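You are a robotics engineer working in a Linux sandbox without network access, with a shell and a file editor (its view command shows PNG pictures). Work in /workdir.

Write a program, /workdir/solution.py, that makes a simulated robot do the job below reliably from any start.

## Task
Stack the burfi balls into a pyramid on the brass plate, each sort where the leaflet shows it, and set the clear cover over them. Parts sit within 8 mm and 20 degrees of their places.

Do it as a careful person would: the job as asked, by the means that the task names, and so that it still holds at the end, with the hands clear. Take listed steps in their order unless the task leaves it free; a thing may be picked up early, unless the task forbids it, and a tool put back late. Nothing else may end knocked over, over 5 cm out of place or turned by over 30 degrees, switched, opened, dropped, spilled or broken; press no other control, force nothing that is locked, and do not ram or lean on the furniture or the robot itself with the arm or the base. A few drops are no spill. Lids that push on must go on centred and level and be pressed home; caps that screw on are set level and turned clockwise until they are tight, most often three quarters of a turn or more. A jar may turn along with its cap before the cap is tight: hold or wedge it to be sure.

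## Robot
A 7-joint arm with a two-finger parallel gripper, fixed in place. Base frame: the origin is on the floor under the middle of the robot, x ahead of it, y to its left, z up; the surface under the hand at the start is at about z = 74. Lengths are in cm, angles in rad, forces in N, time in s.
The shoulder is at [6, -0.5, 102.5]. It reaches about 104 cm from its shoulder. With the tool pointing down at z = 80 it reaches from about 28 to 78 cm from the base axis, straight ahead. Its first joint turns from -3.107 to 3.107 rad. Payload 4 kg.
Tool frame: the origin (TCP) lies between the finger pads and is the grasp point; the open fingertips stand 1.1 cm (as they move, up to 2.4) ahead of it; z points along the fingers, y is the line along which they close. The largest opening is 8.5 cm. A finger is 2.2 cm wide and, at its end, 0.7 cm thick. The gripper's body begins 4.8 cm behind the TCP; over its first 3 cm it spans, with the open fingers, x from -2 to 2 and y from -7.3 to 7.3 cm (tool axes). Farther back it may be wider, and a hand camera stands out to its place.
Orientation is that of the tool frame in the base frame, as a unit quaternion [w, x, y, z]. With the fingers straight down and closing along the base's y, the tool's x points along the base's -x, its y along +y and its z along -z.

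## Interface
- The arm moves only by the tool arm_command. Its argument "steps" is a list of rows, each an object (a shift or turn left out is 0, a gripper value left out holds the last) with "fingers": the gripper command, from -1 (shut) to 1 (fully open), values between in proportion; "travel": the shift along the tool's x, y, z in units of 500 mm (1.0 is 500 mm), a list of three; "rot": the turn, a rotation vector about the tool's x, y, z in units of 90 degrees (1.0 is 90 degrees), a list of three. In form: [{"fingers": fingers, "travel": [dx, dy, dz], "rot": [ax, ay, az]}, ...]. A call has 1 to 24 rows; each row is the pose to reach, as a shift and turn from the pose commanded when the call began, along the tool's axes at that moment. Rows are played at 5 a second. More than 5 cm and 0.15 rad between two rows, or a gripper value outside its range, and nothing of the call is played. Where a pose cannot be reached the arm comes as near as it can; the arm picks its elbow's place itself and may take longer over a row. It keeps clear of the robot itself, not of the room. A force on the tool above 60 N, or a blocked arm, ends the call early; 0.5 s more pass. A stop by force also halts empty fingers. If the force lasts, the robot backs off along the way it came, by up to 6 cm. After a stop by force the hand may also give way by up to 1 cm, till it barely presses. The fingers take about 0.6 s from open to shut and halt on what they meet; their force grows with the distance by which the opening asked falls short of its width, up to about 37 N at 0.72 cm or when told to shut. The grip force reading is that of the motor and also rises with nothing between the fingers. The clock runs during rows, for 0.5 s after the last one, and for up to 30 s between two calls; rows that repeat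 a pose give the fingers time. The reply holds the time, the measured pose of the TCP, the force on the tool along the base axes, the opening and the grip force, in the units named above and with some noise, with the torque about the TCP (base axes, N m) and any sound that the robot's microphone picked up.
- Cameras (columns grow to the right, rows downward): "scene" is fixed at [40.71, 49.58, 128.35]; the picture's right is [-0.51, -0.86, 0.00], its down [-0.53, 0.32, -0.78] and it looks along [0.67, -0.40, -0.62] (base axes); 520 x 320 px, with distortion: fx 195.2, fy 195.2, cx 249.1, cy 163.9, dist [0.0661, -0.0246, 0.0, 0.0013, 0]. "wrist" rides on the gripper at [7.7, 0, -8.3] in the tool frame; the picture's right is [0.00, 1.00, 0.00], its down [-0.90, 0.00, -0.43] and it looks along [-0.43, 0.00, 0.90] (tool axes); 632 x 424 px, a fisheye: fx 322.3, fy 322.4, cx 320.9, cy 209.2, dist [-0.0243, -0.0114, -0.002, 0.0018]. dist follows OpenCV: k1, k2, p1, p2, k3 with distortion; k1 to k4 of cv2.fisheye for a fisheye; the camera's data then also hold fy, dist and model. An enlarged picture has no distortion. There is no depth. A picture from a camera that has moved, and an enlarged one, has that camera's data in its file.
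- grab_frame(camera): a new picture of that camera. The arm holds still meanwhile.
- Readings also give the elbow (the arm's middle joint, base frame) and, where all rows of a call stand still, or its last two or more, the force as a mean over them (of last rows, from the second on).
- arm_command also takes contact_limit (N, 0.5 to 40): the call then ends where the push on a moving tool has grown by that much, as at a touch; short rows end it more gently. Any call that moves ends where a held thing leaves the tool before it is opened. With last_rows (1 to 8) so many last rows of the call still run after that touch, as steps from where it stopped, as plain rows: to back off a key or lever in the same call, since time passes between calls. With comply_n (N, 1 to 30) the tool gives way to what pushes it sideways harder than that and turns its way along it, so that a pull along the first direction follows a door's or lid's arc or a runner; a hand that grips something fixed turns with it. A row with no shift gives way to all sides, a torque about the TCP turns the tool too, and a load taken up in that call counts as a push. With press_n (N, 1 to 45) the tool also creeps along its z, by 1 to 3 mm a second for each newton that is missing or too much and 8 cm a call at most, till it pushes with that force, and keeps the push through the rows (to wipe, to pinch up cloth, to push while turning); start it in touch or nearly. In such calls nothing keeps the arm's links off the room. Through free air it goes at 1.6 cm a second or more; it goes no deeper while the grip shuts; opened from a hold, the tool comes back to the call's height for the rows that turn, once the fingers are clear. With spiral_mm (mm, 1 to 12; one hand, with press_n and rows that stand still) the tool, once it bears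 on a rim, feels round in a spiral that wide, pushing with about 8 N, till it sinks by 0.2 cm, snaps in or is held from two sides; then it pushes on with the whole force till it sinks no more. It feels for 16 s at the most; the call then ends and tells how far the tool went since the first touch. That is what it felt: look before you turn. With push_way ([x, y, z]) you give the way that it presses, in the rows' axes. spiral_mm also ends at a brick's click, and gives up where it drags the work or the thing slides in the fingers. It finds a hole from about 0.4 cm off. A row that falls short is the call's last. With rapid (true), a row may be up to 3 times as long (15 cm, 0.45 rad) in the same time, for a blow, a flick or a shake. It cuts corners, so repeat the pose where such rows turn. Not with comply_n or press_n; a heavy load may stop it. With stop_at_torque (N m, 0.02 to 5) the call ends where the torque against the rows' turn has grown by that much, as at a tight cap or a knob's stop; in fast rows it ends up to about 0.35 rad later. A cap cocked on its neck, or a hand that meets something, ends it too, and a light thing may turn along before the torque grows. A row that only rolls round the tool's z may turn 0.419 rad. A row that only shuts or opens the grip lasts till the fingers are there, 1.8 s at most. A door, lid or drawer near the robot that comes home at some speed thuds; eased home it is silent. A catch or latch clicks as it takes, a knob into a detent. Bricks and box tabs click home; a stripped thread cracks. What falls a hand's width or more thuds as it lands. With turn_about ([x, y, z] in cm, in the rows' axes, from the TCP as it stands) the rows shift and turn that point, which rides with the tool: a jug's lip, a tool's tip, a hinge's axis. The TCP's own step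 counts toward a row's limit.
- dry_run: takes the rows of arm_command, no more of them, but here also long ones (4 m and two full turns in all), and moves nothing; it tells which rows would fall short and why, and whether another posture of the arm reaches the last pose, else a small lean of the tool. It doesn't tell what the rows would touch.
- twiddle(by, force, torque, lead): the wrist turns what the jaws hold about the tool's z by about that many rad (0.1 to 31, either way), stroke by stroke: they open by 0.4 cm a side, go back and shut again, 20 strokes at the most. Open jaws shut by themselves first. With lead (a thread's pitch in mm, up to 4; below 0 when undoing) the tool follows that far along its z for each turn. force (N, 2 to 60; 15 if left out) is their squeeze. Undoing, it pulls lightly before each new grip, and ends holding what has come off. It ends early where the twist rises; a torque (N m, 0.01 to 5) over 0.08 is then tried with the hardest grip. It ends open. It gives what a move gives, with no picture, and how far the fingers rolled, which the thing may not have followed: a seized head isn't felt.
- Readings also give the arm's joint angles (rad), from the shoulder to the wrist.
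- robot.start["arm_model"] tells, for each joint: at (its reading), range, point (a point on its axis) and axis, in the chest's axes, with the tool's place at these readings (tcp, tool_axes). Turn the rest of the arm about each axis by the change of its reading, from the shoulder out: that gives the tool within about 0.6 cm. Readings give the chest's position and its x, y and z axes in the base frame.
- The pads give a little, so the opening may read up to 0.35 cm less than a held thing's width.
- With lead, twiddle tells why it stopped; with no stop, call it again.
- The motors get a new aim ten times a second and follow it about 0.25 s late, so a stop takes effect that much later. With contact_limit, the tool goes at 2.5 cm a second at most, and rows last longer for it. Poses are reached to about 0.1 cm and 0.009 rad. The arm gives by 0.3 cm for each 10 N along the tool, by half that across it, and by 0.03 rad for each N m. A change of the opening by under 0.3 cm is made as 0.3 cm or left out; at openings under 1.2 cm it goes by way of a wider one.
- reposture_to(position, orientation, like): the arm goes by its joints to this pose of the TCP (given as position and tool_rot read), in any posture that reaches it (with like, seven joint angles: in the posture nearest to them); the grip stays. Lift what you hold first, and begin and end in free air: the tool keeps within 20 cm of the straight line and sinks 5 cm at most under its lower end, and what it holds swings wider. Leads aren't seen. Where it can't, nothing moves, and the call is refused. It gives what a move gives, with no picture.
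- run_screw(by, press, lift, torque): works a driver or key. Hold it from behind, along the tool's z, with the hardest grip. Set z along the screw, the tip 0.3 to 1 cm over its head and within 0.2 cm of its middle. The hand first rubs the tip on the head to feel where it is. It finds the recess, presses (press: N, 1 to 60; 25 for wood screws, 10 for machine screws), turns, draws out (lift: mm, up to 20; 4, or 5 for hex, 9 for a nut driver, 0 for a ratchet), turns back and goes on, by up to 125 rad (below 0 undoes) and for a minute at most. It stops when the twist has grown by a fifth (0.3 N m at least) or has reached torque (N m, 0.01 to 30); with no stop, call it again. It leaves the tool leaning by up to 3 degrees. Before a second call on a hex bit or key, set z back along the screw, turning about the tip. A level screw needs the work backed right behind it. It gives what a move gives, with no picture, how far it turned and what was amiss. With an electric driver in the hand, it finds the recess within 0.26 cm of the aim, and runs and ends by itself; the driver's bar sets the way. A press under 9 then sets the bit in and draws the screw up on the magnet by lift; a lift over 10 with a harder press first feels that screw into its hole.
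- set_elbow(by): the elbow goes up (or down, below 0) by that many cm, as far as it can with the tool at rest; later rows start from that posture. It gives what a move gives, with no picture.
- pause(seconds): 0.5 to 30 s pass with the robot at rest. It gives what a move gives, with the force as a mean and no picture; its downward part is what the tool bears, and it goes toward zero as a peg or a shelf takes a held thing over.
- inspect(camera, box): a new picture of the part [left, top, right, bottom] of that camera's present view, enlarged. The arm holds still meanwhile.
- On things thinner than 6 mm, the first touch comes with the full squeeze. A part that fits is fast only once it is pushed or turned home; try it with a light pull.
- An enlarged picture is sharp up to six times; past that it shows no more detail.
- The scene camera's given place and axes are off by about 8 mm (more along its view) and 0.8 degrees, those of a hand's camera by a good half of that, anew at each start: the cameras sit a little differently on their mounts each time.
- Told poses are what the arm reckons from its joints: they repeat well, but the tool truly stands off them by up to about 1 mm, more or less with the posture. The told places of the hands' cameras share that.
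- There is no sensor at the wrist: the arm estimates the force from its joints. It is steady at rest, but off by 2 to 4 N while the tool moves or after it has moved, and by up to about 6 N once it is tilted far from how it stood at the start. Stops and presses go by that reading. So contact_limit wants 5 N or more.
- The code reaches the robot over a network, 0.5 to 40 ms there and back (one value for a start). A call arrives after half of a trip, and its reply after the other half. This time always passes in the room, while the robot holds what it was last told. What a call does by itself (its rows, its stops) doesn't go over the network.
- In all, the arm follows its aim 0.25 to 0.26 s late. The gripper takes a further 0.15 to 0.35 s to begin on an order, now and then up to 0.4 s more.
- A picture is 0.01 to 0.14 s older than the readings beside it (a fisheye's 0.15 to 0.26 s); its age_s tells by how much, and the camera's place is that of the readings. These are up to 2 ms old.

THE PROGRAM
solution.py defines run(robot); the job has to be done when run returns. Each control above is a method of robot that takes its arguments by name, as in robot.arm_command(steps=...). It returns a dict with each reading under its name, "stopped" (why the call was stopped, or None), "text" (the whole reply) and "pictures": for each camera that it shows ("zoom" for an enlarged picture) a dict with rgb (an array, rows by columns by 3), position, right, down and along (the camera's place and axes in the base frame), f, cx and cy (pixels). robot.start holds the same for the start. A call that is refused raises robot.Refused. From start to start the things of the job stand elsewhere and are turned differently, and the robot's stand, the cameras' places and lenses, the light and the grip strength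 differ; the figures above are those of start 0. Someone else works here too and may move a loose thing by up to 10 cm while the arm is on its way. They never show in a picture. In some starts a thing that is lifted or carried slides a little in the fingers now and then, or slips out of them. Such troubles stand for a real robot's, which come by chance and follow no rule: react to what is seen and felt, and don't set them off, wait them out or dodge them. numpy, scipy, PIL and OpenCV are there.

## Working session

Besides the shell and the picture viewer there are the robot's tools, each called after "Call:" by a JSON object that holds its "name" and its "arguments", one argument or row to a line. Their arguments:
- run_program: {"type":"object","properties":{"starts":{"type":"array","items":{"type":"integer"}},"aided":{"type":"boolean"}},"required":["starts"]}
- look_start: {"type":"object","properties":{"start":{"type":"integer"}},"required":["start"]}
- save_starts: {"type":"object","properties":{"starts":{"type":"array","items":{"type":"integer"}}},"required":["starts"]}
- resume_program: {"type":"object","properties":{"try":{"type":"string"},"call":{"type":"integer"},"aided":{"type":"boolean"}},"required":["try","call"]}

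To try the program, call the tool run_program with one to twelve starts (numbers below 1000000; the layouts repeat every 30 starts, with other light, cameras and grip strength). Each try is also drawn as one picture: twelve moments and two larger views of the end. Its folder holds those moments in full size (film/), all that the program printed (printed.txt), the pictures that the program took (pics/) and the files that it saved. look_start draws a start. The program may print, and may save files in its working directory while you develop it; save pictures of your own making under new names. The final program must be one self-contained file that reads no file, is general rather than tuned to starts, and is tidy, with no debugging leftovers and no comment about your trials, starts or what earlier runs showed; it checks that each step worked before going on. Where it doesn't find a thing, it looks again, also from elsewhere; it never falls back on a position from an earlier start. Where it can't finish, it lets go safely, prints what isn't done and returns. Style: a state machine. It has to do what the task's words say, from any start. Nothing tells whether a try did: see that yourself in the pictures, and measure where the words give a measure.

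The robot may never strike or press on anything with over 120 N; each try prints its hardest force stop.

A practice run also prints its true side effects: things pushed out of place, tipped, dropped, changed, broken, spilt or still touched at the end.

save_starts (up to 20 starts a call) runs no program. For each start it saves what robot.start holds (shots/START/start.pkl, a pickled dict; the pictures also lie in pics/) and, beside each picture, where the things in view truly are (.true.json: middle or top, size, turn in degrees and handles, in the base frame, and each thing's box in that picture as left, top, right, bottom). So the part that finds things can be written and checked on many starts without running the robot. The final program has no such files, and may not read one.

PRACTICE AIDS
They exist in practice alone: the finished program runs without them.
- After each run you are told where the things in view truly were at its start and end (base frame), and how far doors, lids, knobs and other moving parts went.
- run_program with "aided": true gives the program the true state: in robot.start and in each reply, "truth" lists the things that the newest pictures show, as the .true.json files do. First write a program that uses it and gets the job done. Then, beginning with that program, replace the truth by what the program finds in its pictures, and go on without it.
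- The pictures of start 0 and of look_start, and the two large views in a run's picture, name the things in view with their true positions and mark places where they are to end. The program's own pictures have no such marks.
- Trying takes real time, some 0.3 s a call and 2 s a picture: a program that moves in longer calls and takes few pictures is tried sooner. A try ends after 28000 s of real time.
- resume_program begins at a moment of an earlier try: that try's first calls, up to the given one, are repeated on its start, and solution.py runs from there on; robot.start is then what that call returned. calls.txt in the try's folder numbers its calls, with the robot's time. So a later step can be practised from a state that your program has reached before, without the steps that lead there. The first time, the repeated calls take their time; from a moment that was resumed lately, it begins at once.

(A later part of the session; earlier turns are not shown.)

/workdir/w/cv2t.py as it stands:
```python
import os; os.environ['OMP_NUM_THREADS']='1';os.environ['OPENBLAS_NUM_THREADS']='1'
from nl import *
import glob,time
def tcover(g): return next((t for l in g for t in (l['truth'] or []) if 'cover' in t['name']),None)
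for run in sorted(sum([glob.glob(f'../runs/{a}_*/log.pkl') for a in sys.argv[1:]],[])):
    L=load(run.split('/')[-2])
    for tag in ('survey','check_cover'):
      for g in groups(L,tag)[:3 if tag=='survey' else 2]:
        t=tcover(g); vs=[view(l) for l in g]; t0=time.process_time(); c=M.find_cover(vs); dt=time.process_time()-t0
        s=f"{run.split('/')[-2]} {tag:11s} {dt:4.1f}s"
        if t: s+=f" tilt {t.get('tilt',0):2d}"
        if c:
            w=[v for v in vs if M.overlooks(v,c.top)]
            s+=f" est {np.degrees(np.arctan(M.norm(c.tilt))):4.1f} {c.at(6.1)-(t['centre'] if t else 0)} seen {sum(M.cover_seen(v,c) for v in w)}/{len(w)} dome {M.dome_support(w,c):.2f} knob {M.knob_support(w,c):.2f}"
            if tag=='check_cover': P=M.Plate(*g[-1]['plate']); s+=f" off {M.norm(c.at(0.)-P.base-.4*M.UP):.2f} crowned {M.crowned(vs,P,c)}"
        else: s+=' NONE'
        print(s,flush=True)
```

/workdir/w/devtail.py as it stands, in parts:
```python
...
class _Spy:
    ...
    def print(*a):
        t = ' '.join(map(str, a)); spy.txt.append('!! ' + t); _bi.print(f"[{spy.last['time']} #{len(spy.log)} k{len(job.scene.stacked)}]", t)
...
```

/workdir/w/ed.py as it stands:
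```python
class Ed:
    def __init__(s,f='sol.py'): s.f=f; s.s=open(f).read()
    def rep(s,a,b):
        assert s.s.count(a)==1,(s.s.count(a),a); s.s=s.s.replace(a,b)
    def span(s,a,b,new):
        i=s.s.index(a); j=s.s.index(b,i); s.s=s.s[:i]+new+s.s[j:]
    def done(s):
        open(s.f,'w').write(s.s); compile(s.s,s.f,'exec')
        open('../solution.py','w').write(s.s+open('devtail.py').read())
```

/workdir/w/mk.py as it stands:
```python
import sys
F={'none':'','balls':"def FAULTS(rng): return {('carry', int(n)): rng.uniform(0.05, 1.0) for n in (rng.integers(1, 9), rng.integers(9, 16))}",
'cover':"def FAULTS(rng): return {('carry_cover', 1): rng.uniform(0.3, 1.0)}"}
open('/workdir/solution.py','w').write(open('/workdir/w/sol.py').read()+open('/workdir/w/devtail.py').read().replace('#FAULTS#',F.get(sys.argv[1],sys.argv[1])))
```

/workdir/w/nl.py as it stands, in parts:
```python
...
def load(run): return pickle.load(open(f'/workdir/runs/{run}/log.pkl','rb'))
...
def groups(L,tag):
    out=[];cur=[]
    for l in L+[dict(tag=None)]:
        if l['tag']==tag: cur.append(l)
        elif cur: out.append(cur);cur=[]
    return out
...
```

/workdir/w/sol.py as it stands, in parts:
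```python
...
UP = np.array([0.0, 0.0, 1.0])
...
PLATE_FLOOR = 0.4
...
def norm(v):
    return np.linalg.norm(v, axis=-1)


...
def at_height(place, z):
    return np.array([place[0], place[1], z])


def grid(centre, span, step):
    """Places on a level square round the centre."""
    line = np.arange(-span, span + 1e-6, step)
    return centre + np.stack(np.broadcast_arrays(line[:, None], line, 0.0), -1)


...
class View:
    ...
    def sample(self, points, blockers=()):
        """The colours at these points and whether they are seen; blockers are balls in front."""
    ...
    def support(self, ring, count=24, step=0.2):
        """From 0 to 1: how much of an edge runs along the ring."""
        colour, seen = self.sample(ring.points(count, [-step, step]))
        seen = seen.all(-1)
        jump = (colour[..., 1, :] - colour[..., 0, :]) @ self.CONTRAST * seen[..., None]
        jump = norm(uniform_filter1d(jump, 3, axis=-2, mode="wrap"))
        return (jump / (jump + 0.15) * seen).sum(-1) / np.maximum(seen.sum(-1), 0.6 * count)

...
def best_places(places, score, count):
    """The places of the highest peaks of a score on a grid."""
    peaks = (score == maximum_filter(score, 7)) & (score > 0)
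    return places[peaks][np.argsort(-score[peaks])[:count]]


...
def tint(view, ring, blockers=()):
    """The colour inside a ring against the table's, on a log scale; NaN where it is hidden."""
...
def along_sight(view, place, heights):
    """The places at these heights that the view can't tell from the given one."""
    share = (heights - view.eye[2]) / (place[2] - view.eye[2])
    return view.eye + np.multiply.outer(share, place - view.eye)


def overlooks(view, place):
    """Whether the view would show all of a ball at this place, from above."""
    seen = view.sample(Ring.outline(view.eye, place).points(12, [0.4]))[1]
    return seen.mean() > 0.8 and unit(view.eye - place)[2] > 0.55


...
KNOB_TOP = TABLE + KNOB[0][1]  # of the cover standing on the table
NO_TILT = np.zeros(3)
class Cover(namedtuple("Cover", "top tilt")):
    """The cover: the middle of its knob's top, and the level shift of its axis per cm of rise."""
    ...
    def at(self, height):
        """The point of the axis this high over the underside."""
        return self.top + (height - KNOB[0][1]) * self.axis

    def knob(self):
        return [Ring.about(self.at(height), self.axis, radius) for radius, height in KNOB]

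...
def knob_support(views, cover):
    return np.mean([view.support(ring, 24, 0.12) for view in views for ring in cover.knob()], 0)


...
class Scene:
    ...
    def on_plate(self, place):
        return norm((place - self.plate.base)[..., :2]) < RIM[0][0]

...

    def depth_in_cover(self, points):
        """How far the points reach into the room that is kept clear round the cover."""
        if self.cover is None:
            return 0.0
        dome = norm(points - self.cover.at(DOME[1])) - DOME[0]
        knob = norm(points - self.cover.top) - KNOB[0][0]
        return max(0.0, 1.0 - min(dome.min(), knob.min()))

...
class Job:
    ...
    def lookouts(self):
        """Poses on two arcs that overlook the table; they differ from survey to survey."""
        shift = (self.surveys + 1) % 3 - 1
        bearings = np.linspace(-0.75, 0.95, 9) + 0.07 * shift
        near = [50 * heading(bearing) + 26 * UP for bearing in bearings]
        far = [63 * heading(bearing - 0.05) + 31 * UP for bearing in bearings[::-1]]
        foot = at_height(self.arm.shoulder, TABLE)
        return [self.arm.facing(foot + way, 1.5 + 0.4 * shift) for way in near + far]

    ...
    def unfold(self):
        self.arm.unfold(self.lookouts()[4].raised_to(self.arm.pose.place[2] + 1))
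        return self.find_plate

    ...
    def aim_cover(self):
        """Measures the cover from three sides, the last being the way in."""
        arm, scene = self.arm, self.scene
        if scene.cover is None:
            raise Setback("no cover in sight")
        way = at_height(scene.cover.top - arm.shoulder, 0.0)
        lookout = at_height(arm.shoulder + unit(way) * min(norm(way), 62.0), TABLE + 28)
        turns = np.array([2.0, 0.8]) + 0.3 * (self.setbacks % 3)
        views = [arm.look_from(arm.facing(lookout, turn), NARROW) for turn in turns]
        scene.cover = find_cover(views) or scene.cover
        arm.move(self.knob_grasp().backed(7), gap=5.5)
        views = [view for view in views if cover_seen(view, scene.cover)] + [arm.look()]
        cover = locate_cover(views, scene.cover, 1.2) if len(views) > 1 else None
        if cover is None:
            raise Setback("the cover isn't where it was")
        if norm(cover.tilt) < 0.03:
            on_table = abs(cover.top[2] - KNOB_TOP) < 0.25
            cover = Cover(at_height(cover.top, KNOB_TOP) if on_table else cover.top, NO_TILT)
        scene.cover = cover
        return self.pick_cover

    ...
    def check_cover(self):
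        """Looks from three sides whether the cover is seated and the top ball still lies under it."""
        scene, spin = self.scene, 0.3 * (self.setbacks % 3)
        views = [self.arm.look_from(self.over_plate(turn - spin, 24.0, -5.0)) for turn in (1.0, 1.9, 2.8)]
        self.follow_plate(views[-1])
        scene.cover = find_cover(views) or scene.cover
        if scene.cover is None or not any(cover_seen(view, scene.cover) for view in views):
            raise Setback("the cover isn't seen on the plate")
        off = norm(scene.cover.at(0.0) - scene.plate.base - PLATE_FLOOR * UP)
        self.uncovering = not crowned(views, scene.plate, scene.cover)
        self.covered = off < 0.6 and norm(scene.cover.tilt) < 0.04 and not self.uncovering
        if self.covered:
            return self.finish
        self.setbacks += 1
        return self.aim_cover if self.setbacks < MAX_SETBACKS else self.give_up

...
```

View /workdir/w/a.png

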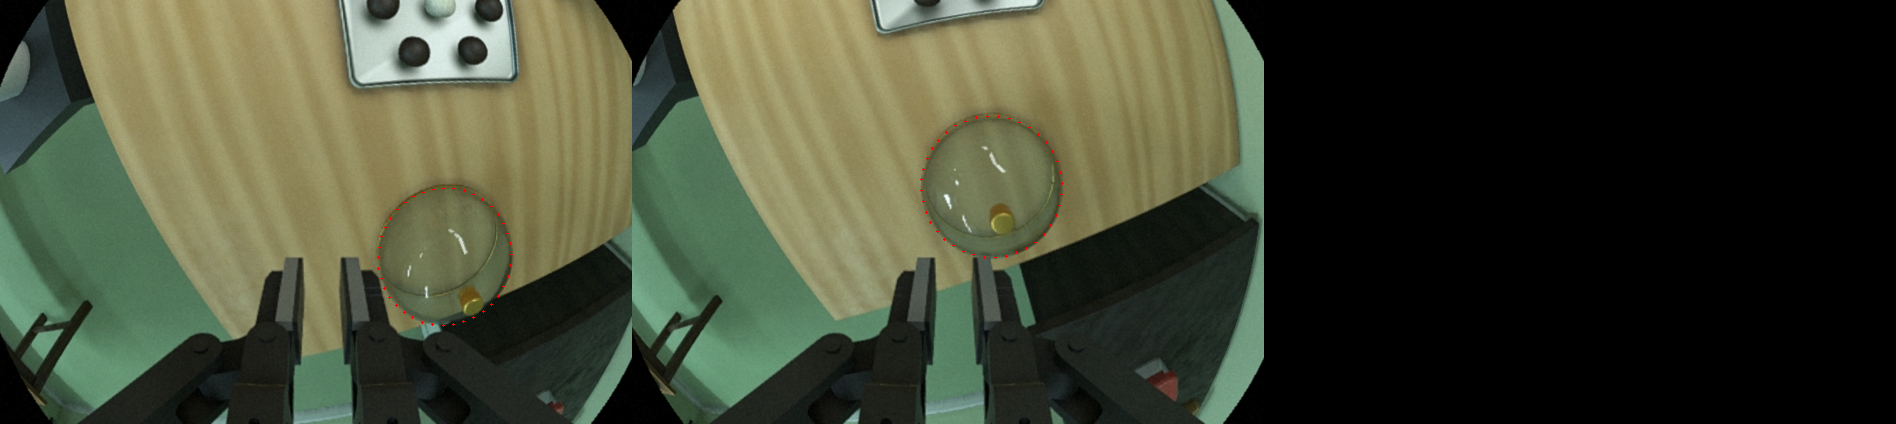

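```bash
cd /workdir/w && cat > cv4.py <<'EOF'
import os; os.environ['OMP_NUM_THREADS']='1';os.environ['OPENBLAS_NUM_THREADS']='1'
from nl import *
from sol import *
import glob
def tcover(g): return next((t for l in g for t in (l['truth'] or []) if 'cover' in t['name']),None)
def sight(views):
    sightings = []
    for view in views:
        tops = grid(at_height(view.eye, KNOB_TOP + 0.5), 1.5 * (view.eye[2] - KNOB_TOP), 0.3)
        colour, seen = view.sample(tops)
        brass = seen & ((colour[..., 1] > 1.18 * colour[..., 2]) | (colour[..., 1] > 1.1))
        score = np.zeros(brass.shape)
        score[brass] = view.support(Cover(tops[brass], NO_TILT).knob()[0], 12, 0.25)
        for top in best_places(tops, score, 6):
            witnesses = [v for v in views if overlooks(v, top)]
            if len(witnesses) > 1:
                line = along_sight(view, top, KNOB_TOP + np.arange(-0.3, 3.5, 0.15))
                score = knob_support(witnesses, Cover(line, NO_TILT))
                sightings.append((score.max(), witnesses, Cover(line[score.argmax()], NO_TILT)))
    sightings.sort(key=lambda sighting: -sighting[0])
    return sightings
for run,gi in (('012_start61',1),('011_start48',0),('012_start66',2),('013_start76',0),('013_start73',1)):
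    L=load(run); g=groups(L,'survey')[gi]; t=tcover(g); print(run,t['centre']); vs=[view(l) for l in g]
    for sc,w,c in sight(vs)[:12]:
        T=np.array([tint(v,c.knob()[0]) for v in w])
        print('  %.2f'%sc,len(w),c.top,'yellow',T[:,2],'light',T[:,0])
EOF
timeout 570 python cv4.py
```

```text
012_start61 [54.7, -49.7, 80.1]
  0.39 3 [82.49 20.76 86.6 ] yellow [-0.31 -0.31 -0.29] light [0.2  0.04 0.17]
  0.37 4 [62.04  1.91 86.15] yellow [ 0.25  0.39  0.28 -0.31] light [ 0.41 -0.46 -0.63 -1.17]
  0.34 3 [52.3  30.12 88.7 ] yellow [ 0.02 -0.33 -0.01] light [0.08 0.47 0.03]
  0.33 2 [91.76 18.22 86.  ] yellow [ 0.31 -0.26] light [-0.06 -1.18]
  0.33 4 [59.23  4.99 87.5 ] yellow [-0.07  0.31 -0.21 -0.01] light [ 0.52 -0.07 -1.09 -1.16]
  0.32 2 [84.99 17.71 89.3 ] yellow [0.31 0.31] light [-0.07 -0.16]
  0.32 5 [56.16  5.29 89.15] yellow [0.16 0.17 0.03 0.54 0.41] light [ 0.49 -0.36 -0.2  -0.33 -0.34]
  0.32 2 [90.38 20.37 88.4 ] yellow [-0.3   0.27] light [ 0.35 -0.19]
  0.31 5 [61.16 -6.91 87.35] yellow [ 0.26 -0.26 -0.24  0.21 -0.21] light [ 0.14  0.33 -0.51 -0.12 -1.25]
  0.31 3 [75.19 -0.34 87.8 ] yellow [-0.3   0.04 -0.3 ] light [ 0.21 -0.16  0.34]
  0.31 2 [90.25 19.98 85.7 ] yellow [-0.31  0.28] light [ 0.36 -0.2 ]
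  0.30 5 [55.    5.57 86.6 ] yellow [0.31 0.1  0.52 0.41 0.19] light [ 0.32 -0.86 -0.53 -0.34 -0.14]
011_start48 [70.6, -44.9, 80.1]
  0.48 2 [59.63 31.84 89.  ] yellow [-0.08  0.1 ] light [-0.01 -0.18]
  0.45 2 [ 70.51 -44.73  86.15] yellow [0.48 0.51] light [-0.35 -0.35]
  0.43 2 [66.52  6.47 85.85] yellow [ 0.32 -0.34] light [ 0.27 -1.29]
  0.42 2 [ 70.59 -44.54  86.45] yellow [0.49 0.51] light [-0.36 -0.35]
  0.40 2 [93.77 22.01 86.75] yellow [-0.32 -0.33] light [-0.01  0.21]
  0.38 3 [66.3   9.03 86.3 ] yellow [ 0.3   0.39 -0.24] light [ 0.43 -0.17 -1.22]
  0.38 4 [63.69  3.14 86.  ] yellow [-0.17  0.37 -0.21 -0.2 ] light [-0.87  0.03 -1.18 -1.19]
  0.37 4 [56.91 27.3  89.45] yellow [ 0.06 -0.37  0.08 -0.32] light [-0.17  0.53 -0.22 -0.17]
  0.35 4 [63.84  3.24 87.05] yellow [-0.21  0.36 -0.09 -0.16] light [-0.89 -0.02 -0.95 -1.16]
  0.34 2 [61.95  5.1  86.3 ] yellow [-0.27  0.38] light [-1.16 -0.32]
  0.33 2 [93.35 21.95 86.  ] yellow [-0.32 -0.33] light [-0.05  0.19]
  0.33 2 [ 65.72 -20.67  86.  ] yellow [-0.22 -0.24] light [-0.21 -1.12]
012_start66 [73.2, -44.2, 80.1]
  0.42 3 [ 73.17 -44.17  86.  ] yellow [0.52 0.53 0.57] light [-0.29 -0.38 -0.42]
  0.42 3 [ 73.12 -44.44  85.85] yellow [0.52 0.52 0.57] light [-0.29 -0.38 -0.42]
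  0.37 2 [91.9  21.69 85.85] yellow [ 0.32 -0.26] light [-0.18 -1.23]
  0.34 2 [88.39 17.23 86.6 ] yellow [ 0.35 -0.3 ] light [-0.22  0.16]
  0.33 2 [77.56 -7.08 86.75] yellow [-0.01 -0.33] light [-0.29  0.27]
  0.32 2 [89.75 24.76 85.85] yellow [-0.32  0.33] light [ 0.28 -0.16]
  0.32 3 [59.41 30.56 89.15] yellow [-0.34 -0.33  0.09] light [ 0.48  0.41 -0.27]
  0.32 4 [56.78 32.71 86.15] yellow [-0.03  0.12  0.12 -0.17] light [-0.03 -0.27 -0.13 -0.16]
  0.31 4 [77.19 -0.74 87.2 ] yellow [-0.32  0.07  0.   -0.33] light [ 0.27 -0.53 -0.29  0.32]
  0.31 2 [93.04 20.8  86.6 ] yellow [ 0.25 -0.33] light [-0.35  0.34]
  0.30 2 [89.32 26.92 87.2 ] yellow [-0.03 -0.32] light [-0.51  0.27]
  0.30 4 [56.7  34.17 88.7 ] yellow [-0.33 -0.31  0.18  0.  ] light [ 0.34  0.15 -0.21  0.08]
013_start76 [61.4, -36.6, 80.1]
  0.46 3 [ 61.51 -36.54  86.  ] yellow [0.55 0.6  0.48] light [-0.26 -0.35 -0.36]
  0.44 3 [ 61.57 -36.57  85.85] yellow [0.55 0.6  0.49] light [-0.26 -0.35 -0.36]
  0.44 3 [ 61.45 -36.4   86.15] yellow [0.55 0.6  0.47] light [-0.26 -0.35 -0.35]
  0.39 3 [57.53 28.83 89.45] yellow [ 0.1  -0.42  0.01] light [-0.33  0.39 -0.2 ]
  0.36 2 [60.64 31.66 87.2 ] yellow [-0.43 -0.38] light [ 0.43 -0.08]
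  0.35 2 [60.24 33.78 89.45] yellow [-0.12  0.02] light [-0.07 -0.2 ]
  0.33 4 [54.44 36.53 89.45] yellow [ 0.01  0.03 -0.28 -0.38] light [-0.12 -0.42 -0.   -0.12]
  0.33 4 [66.   10.46 89.45] yellow [ 0.29  0.07 -0.27 -0.29] light [ 0.23 -0.21 -1.37 -1.29]
  0.33 3 [55.22 26.98 86.15] yellow [-0.42 -0.43 -0.29] light [ 0.31  0.37 -0.11]
  0.33 3 [62.89 28.53 87.2 ] yellow [-0.42 -0.08 -0.41] light [ 0.3  -0.16  0.09]
  0.33 2 [ 77.89 -11.23  89.45] yellow [-0.31 -0.31] light [0.27 0.18]
  0.32 2 [96.9  22.09 86.75] yellow [-0.33  0.3 ] light [ 0.27 -0.15]
013_start73 [45.6, 2.3, 81.9]
  0.44 7 [45.37  0.99 87.65] yellow [0.38 0.46 0.49 0.38 0.35 0.36 0.36] light [ 0.21 -0.02 -0.19 -0.14  0.07  0.2   0.03]
  0.43 7 [45.31  0.95 87.65] yellow [0.38 0.44 0.49 0.36 0.34 0.36 0.36] light [ 0.21 -0.01 -0.19 -0.14  0.07  0.2   0.02]
  0.42 2 [83.54 29.27 86.3 ] yellow [-0.31 -0.3 ] light [0.33 0.32]
  0.42 8 [45.4   0.97 87.65] yellow [0.37 0.46 0.5  0.4  0.36 0.35 0.36 0.36] light [ 0.21 -0.02 -0.19 -0.25 -0.15  0.06  0.2   0.03]
  0.42 8 [45.4   0.9  87.65] yellow [0.37 0.46 0.48 0.38 0.36 0.34 0.36 0.36] light [ 0.21 -0.03 -0.2  -0.25 -0.15  0.06  0.2   0.03]
  0.37 2 [82.57 29.   86.  ] yellow [-0.32 -0.28] light [0.07 0.3 ]
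  0.36 2 [56.33 57.34 86.6 ] yellow [-0.33 -0.36] light [0.51 0.59]
  0.34 2 [85.05 24.62 89.  ] yellow [0.31 0.3 ] light [ 0.03 -0.05]
  0.34 2 [84.78 24.69 89.3 ] yellow [0.31 0.3 ] light [ 0.03 -0.04]
  0.33 6 [45.38 13.58 87.2 ] yellow [ 0.35  0.03 -0.24  0.18 -0.15  0.24] light [-0.46 -0.35  0.25 -0.14 -0.63 -0.33]
  0.33 8 [45.49  1.38 86.6 ] yellow [0.42 0.74 0.75 0.82 0.74 0.75 0.73 0.42] light [-0.01 -0.39 -0.36 -0.44 -0.39 -0.4  -0.38 -0.25]
  0.33 2 [74.02  1.19 88.85] yellow [-0.3 -0.3] light [0.36 0.36]
```

```bash
cd /workdir/w && python - <<'EOF'
import cv2,glob,numpy as np
fs=sorted(glob.glob('../shots/*/pics/*scene.png'))[:6]; print(fs)
ims=[cv2.imread(f) for f in fs]; h=min(i.shape[0] for i in ims); w=min(i.shape[1] for i in ims); ims=[i[:h,:w] for i in ims]
cv2.imwrite('a.png',np.vstack([np.hstack(ims[:3]),np.hstack(ims[3:6])]))
EOF
```

```text
['../shots/0/pics/000_scene.png', '../shots/1/pics/000_scene.png', '../shots/10/pics/000_scene.png', '../shots/11/pics/000_scene.png', '../shots/12/pics/000_scene.png', '../shots/13/pics/000_scene.png']
```

View /workdir/w/a.png

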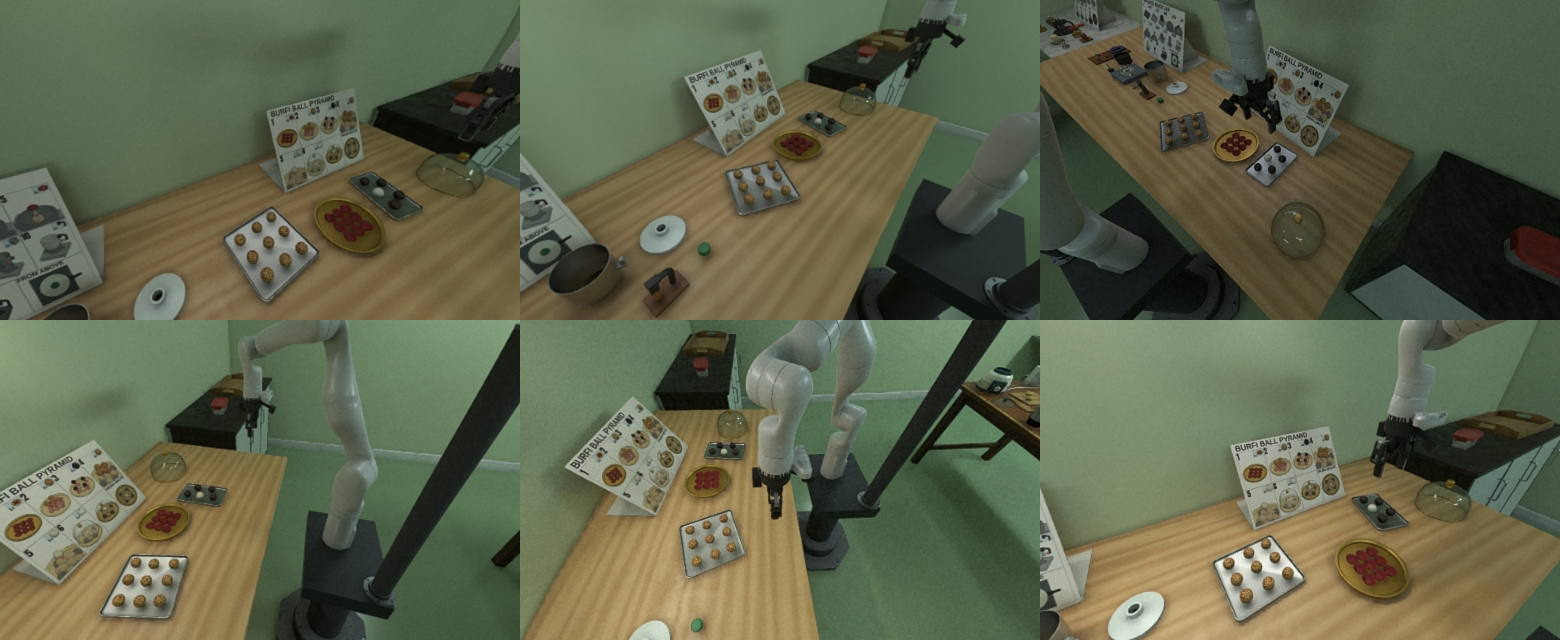

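```bash
cd /workdir/w && python - <<'EOF'
from ed import Ed
e=Ed()
e.rep("brass = seen & ((colour[..., 1] > 1.18 * colour[..., 2]) | (colour[..., 1] > 1.1))","brass = seen & (colour[..., 1] > 1.2 * colour[..., 2])")
e.rep("best_places(tops, score, 6)","best_places(tops, score, 10)")
e.rep("bearings = np.linspace(-0.75, 0.95, 9) + 0.07 * shift","bearings = np.linspace(-0.96, 0.95, 10) + 0.07 * shift")
e.rep("self.lookouts()[4].raised_to","self.lookouts()[5].raised_to")
e.rep('''    def depth_in_cover(self''','''    def flat(self, cover):
        """The cover set level on the table or the plate's floor; None if its knob is too high."""
        top = KNOB_TOP + PLATE_FLOOR * self.on_plate(cover.top)
        return Cover(at_height(cover.top, top), NO_TILT) if abs(cover.top[2] - top) < 0.27 else None

    def depth_in_cover(self''')
e.rep('''        if norm(cover.tilt) < 0.03:
            on_table = abs(cover.top[2] - KNOB_TOP) < 0.25
            cover = Cover(at_height(cover.top, KNOB_TOP) if on_table else cover.top, NO_TILT)
        scene.cover = cover
''','''        scene.cover = scene.flat(cover) or cover
''')
e.rep('''        off = norm(scene.cover.at(0.0) - scene.plate.base - PLATE_FLOOR * UP)
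''','''        centred = norm((scene.cover.top - scene.plate.base)[:2]) < 0.6
''')
e.rep('''        self.covered = off < 0.6 and norm(scene.cover.tilt) < 0.04 and not self.uncovering
''','''        self.covered = centred and scene.flat(scene.cover) and not self.uncovering
''')
e.done()
s=open('cv2t.py').read().replace('''off {M.norm(c.at(0.)-P.base-.4*M.UP):.2f}''','''off {c.top-P.base-12.4*M.UP}''');open('cv2t.py','w').write(s)
EOF
(timeout 570 python cv2t.py 013 010 > o0.txt 2>&1 &  timeout 570 python cv2t.py 011 012 > o1.txt 2>&1; wait); cat o0.txt o1.txt | grep -E "NONE|check_cover" | cut -c1-150; cat o0.txt o1.txt | grep -c survey
```

```text
010_start31 survey       1.8s tilt  0 NONE
010_start31 check_cover  0.3s tilt  0 est  0.5 [-0.02  0.09 -0.03] seen 3/3 dome 0.60 knob 0.56 off [ 0.01  0.01 -0.03] crowned True
010_start32 survey       2.3s tilt  0 NONE
010_start32 survey       3.8s tilt  0 NONE
010_start32 check_cover  0.3s tilt  0 est  0.9 [-0.08  0.01 -0.02] seen 3/3 dome 0.62 knob 0.56 off [ 0.04  0.08 -0.03] crowned True
010_start33 survey       2.1s tilt  0 NONE
010_start34 survey       2.5s tilt  0 NONE
010_start34 check_cover  0.3s tilt  0 est  0.3 [-0.06 -0.11 -0.06] seen 3/3 dome 0.59 knob 0.55 off [ 0.08 -0.06 -0.06] crowned True
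010_start35 survey       1.9s tilt  0 NONE
010_start35 check_cover  0.3s tilt  0 est  0.1 [-0.09  0.08  0.14] seen 3/3 dome 0.63 knob 0.55 off [-0.07  0.19  0.14] crowned True
010_start36 survey       2.0s tilt  0 NONE
010_start36 survey       3.6s tilt  0 NONE
010_start36 check_cover  0.3s tilt  0 est  0.7 [-0.08 -0.   -0.05] seen 3/3 dome 0.59 knob 0.55 off [-0.08 -0.04 -0.05] crowned True
010_start37 survey       1.9s tilt  0 NONE
010_start37 check_cover  0.4s tilt  0 est  0.9 [-0.08  0.01 -0.08] seen 3/3 dome 0.59 knob 0.55 off [ 0.02 -0.2  -0.08] crowned True
010_start38 check_cover  0.3s tilt  0 est  0.7 [-0.09  0.12  0.05] seen 3/3 dome 0.62 knob 0.56 off [-0.09 -0.07  0.05] crowned True
010_start39 survey       1.9s tilt  0 NONE
010_start39 check_cover  0.3s tilt  0 est  0.6 [-0.02  0.02 -0.04] seen 3/3 dome 0.62 knob 0.56 off [ 0.06  0.06 -0.04] crowned True
010_start40 check_cover  0.4s tilt  0 est  3.5 [-0.05  0.35 -0.07] seen 3/3 dome 0.55 knob 0.58 off [-0.04 -0.05 -0.08] crowned True
010_start41 survey       1.8s tilt  0 NONE
010_start41 survey       2.9s tilt  0 NONE
010_start41 survey       2.2s tilt  0 NONE
010_start42 survey       2.0s tilt  0 NONE
010_start42 check_cover  0.4s tilt  0 est  0.8 [-0.12  0.04 -0.  ] seen 3/3 dome 0.60 knob 0.56 off [ 0.06  0.01 -0.  ] crowned True
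013_start68 check_cover  0.3s tilt  0 est  0.3 [0.05 0.03 0.01] seen 3/3 dome 0.60 knob 0.55 off [0.06 0.09 0.01] crowned True
013_start69 check_cover  0.3s tilt  0 est  1.1 [ 0.09 -0.19 -0.2 ] seen 3/3 dome 0.62 knob 0.54 off [-0.11  0.16 -0.2 ] crowned True
013_start70 check_cover  0.4s tilt  4 est  3.9 [-0.04 -0.01 -0.15] seen 3/3 dome 0.59 knob 0.55 off [-0.02 -0.09  0.44] crowned True
013_start71 check_cover  2.3s tilt 17 NONE
013_start71 check_cover  2.3s tilt 17 NONE
013_start72 check_cover  0.3s tilt  0 est  1.7 [ 0.07  0.08 -0.12] seen 3/3 dome 0.61 knob 0.56 off [ 0.08  0.   -0.12] crowned True
013_start73 check_cover  0.2s tilt 13 est 15.3 [ 0.04  0.16 -0.11] seen 3/3 dome 0.53 knob 0.53 off [-0.82 -6.78  1.08] crowned True
013_start73 check_cover  0.3s tilt 13 est 14.1 [ 0.    0.11 -0.  ] seen 3/3 dome 0.51 knob 0.52 off [-0.82 -6.72  1.22] crowned True
013_start74 check_cover  2.4s tilt  7 NONE
013_start75 check_cover  0.3s tilt 13 est 13.7 [ 0.02  0.01 -0.06] seen 2/2 dome 0.52 knob 0.53 off [-1.01 -6.79  1.17] crowned True
013_start75 check_cover  0.4s tilt 13 est 14.1 [ 0.01  0.03 -0.06] seen 3/3 dome 0.50 knob 0.53 off [-0.99 -6.75  1.16] crowned True
013_start76 check_cover  0.3s tilt 14 est 13.5 [ 0.12 -0.12 -0.02] seen 2/2 dome 0.54 knob 0.52 off [-1.89 -6.51  1.22] crowned True
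013_start76 check_cover  0.3s tilt 14 est 14.1 [ 0.19 -0.01  0.04] seen 3/3 dome 0.52 knob 0.53 off [-1.98 -6.45  1.26] crowned True
013_start77 check_cover  0.3s tilt 12 est 12.3 [-0.1   0.05 -0.  ] seen 3/3 dome 0.54 knob 0.51 off [ 4.08 -4.65  1.36] crowned True
013_start77 check_cover  0.3s tilt 12 est 12.4 [-0.1   0.04 -0.01] seen 3/3 dome 0.55 knob 0.49 off [ 4.07 -4.61  1.35] crowned True
011_start14 check_cover  0.4s tilt  0 est  0.6 [ 0.09  0.   -0.03] seen 3/3 dome 0.55 knob 0.54 off [-0.01  0.   -0.03] crowned True
011_start16 check_cover  0.4s tilt  0 est  1.3 [-0.12 -0.09 -0.06] seen 3/3 dome 0.59 knob 0.56 off [ 0.02  0.09 -0.07] crowned True
011_start17 check_cover  0.4s tilt  0 est  1.2 [-0.11  0.11  0.08] seen 3/3 dome 0.62 knob 0.55 off [-0.08  0.12  0.08] crowned True
011_start33 check_cover  0.3s tilt  0 est  0.6 [-0.05 -0.04 -0.01] seen 3/3 dome 0.61 knob 0.54 off [ 0.02  0.08 -0.01] crowned True
011_start41 check_cover  0.3s tilt  0 est  1.0 [-0.07 -0.   -0.07] seen 3/3 dome 0.57 knob 0.55 off [ 0.12  0.06 -0.07] crowned True
011_start43 check_cover  0.3s tilt  0 est  0.1 [0.   0.09 0.08] seen 3/3 dome 0.66 knob 0.55 off [-0.06  0.13  0.08] crowned True
011_start44 check_cover  0.3s tilt  0 est  0.7 [-0.13  0.03 -0.1 ] seen 3/3 dome 0.57 knob 0.55 off [-0.1  -0.03 -0.1 ] crowned True
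011_start46 check_cover  0.3s tilt  0 est  2.0 [-0.05  0.16 -0.  ] seen 3/3 dome 0.58 knob 0.55 off [-0.04 -0.16 -0.01] crowned True
011_start48 check_cover  0.3s tilt  0 est  0.4 [-0.07  0.06  0.01] seen 3/3 dome 0.63 knob 0.55 off [-0.07  0.12  0.01] crowned True
011_start6 check_cover  0.3s tilt  0 est  0.6 [ 0.02  0.   -0.05] seen 3/3 dome 0.60 knob 0.56 off [ 0.03 -0.04 -0.05] crowned True
012_start45 check_cover  0.4s tilt  0 est  1.5 [-0.07  0.06 -0.08] seen 3/3 dome 0.60 knob 0.55 off [ 0.02 -0.07 -0.08] crowned True
012_start49 check_cover  0.4s tilt  0 est  1.7 [-0.08  0.22 -0.07] seen 3/3 dome 0.62 knob 0.56 off [-0.   -0.09 -0.07] crowned True
012_start60 check_cover  0.4s tilt  0 est  0.4 [-0.22 -0.01  0.04] seen 3/3 dome 0.61 knob 0.54 off [-0.11  0.08  0.04] crowned True
012_start61 check_cover  0.3s tilt  0 est  0.6 [-0.01 -0.    0.02] seen 3/3 dome 0.60 knob 0.53 off [ 0.02 -0.01  0.02] crowned True
012_start62 check_cover  0.4s tilt  0 est  4.4 [ 0.02  0.4  -0.06] seen 3/3 dome 0.54 knob 0.55 off [-0.03 -0.15 -0.08] crowned True
012_start63 check_cover  0.4s tilt  0 est  1.0 [-0.08  0.05 -0.03] seen 3/3 dome 0.60 knob 0.55 off [ 0.1  -0.06 -0.03] crowned True
012_start64 check_cover  0.4s tilt  0 est  0.6 [-0.03  0.06  0.08] seen 3/3 dome 0.58 knob 0.54 off [-0.07 -0.08  0.08] crowned True
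012_start65 check_cover  0.3s tilt  0 est  2.1 [ 0.06  0.2  -0.06] seen 3/3 dome 0.58 knob 0.55 off [-0.09 -0.02 -0.06] crowned True
012_start67 check_cover  0.3s tilt  0 est  1.1 [-0.11  0.01 -0.01] seen 3/3 dome 0.60 knob 0.56 off [-0.1  -0.   -0.01] crowned True
89
```

```bash
cd /workdir/w && python mk.py "def FAULTS(rng): return {('carry_cover', 1): rng.choice([34, 30, 26, 22, 18, 14, 9, 5, 2])}"; python -c "import ast;ast.parse(open('../solution.py').read())"; python -m pyflakes sol.py 2>&1 | head
```

```text
python3.13: No module named pyflakes
```

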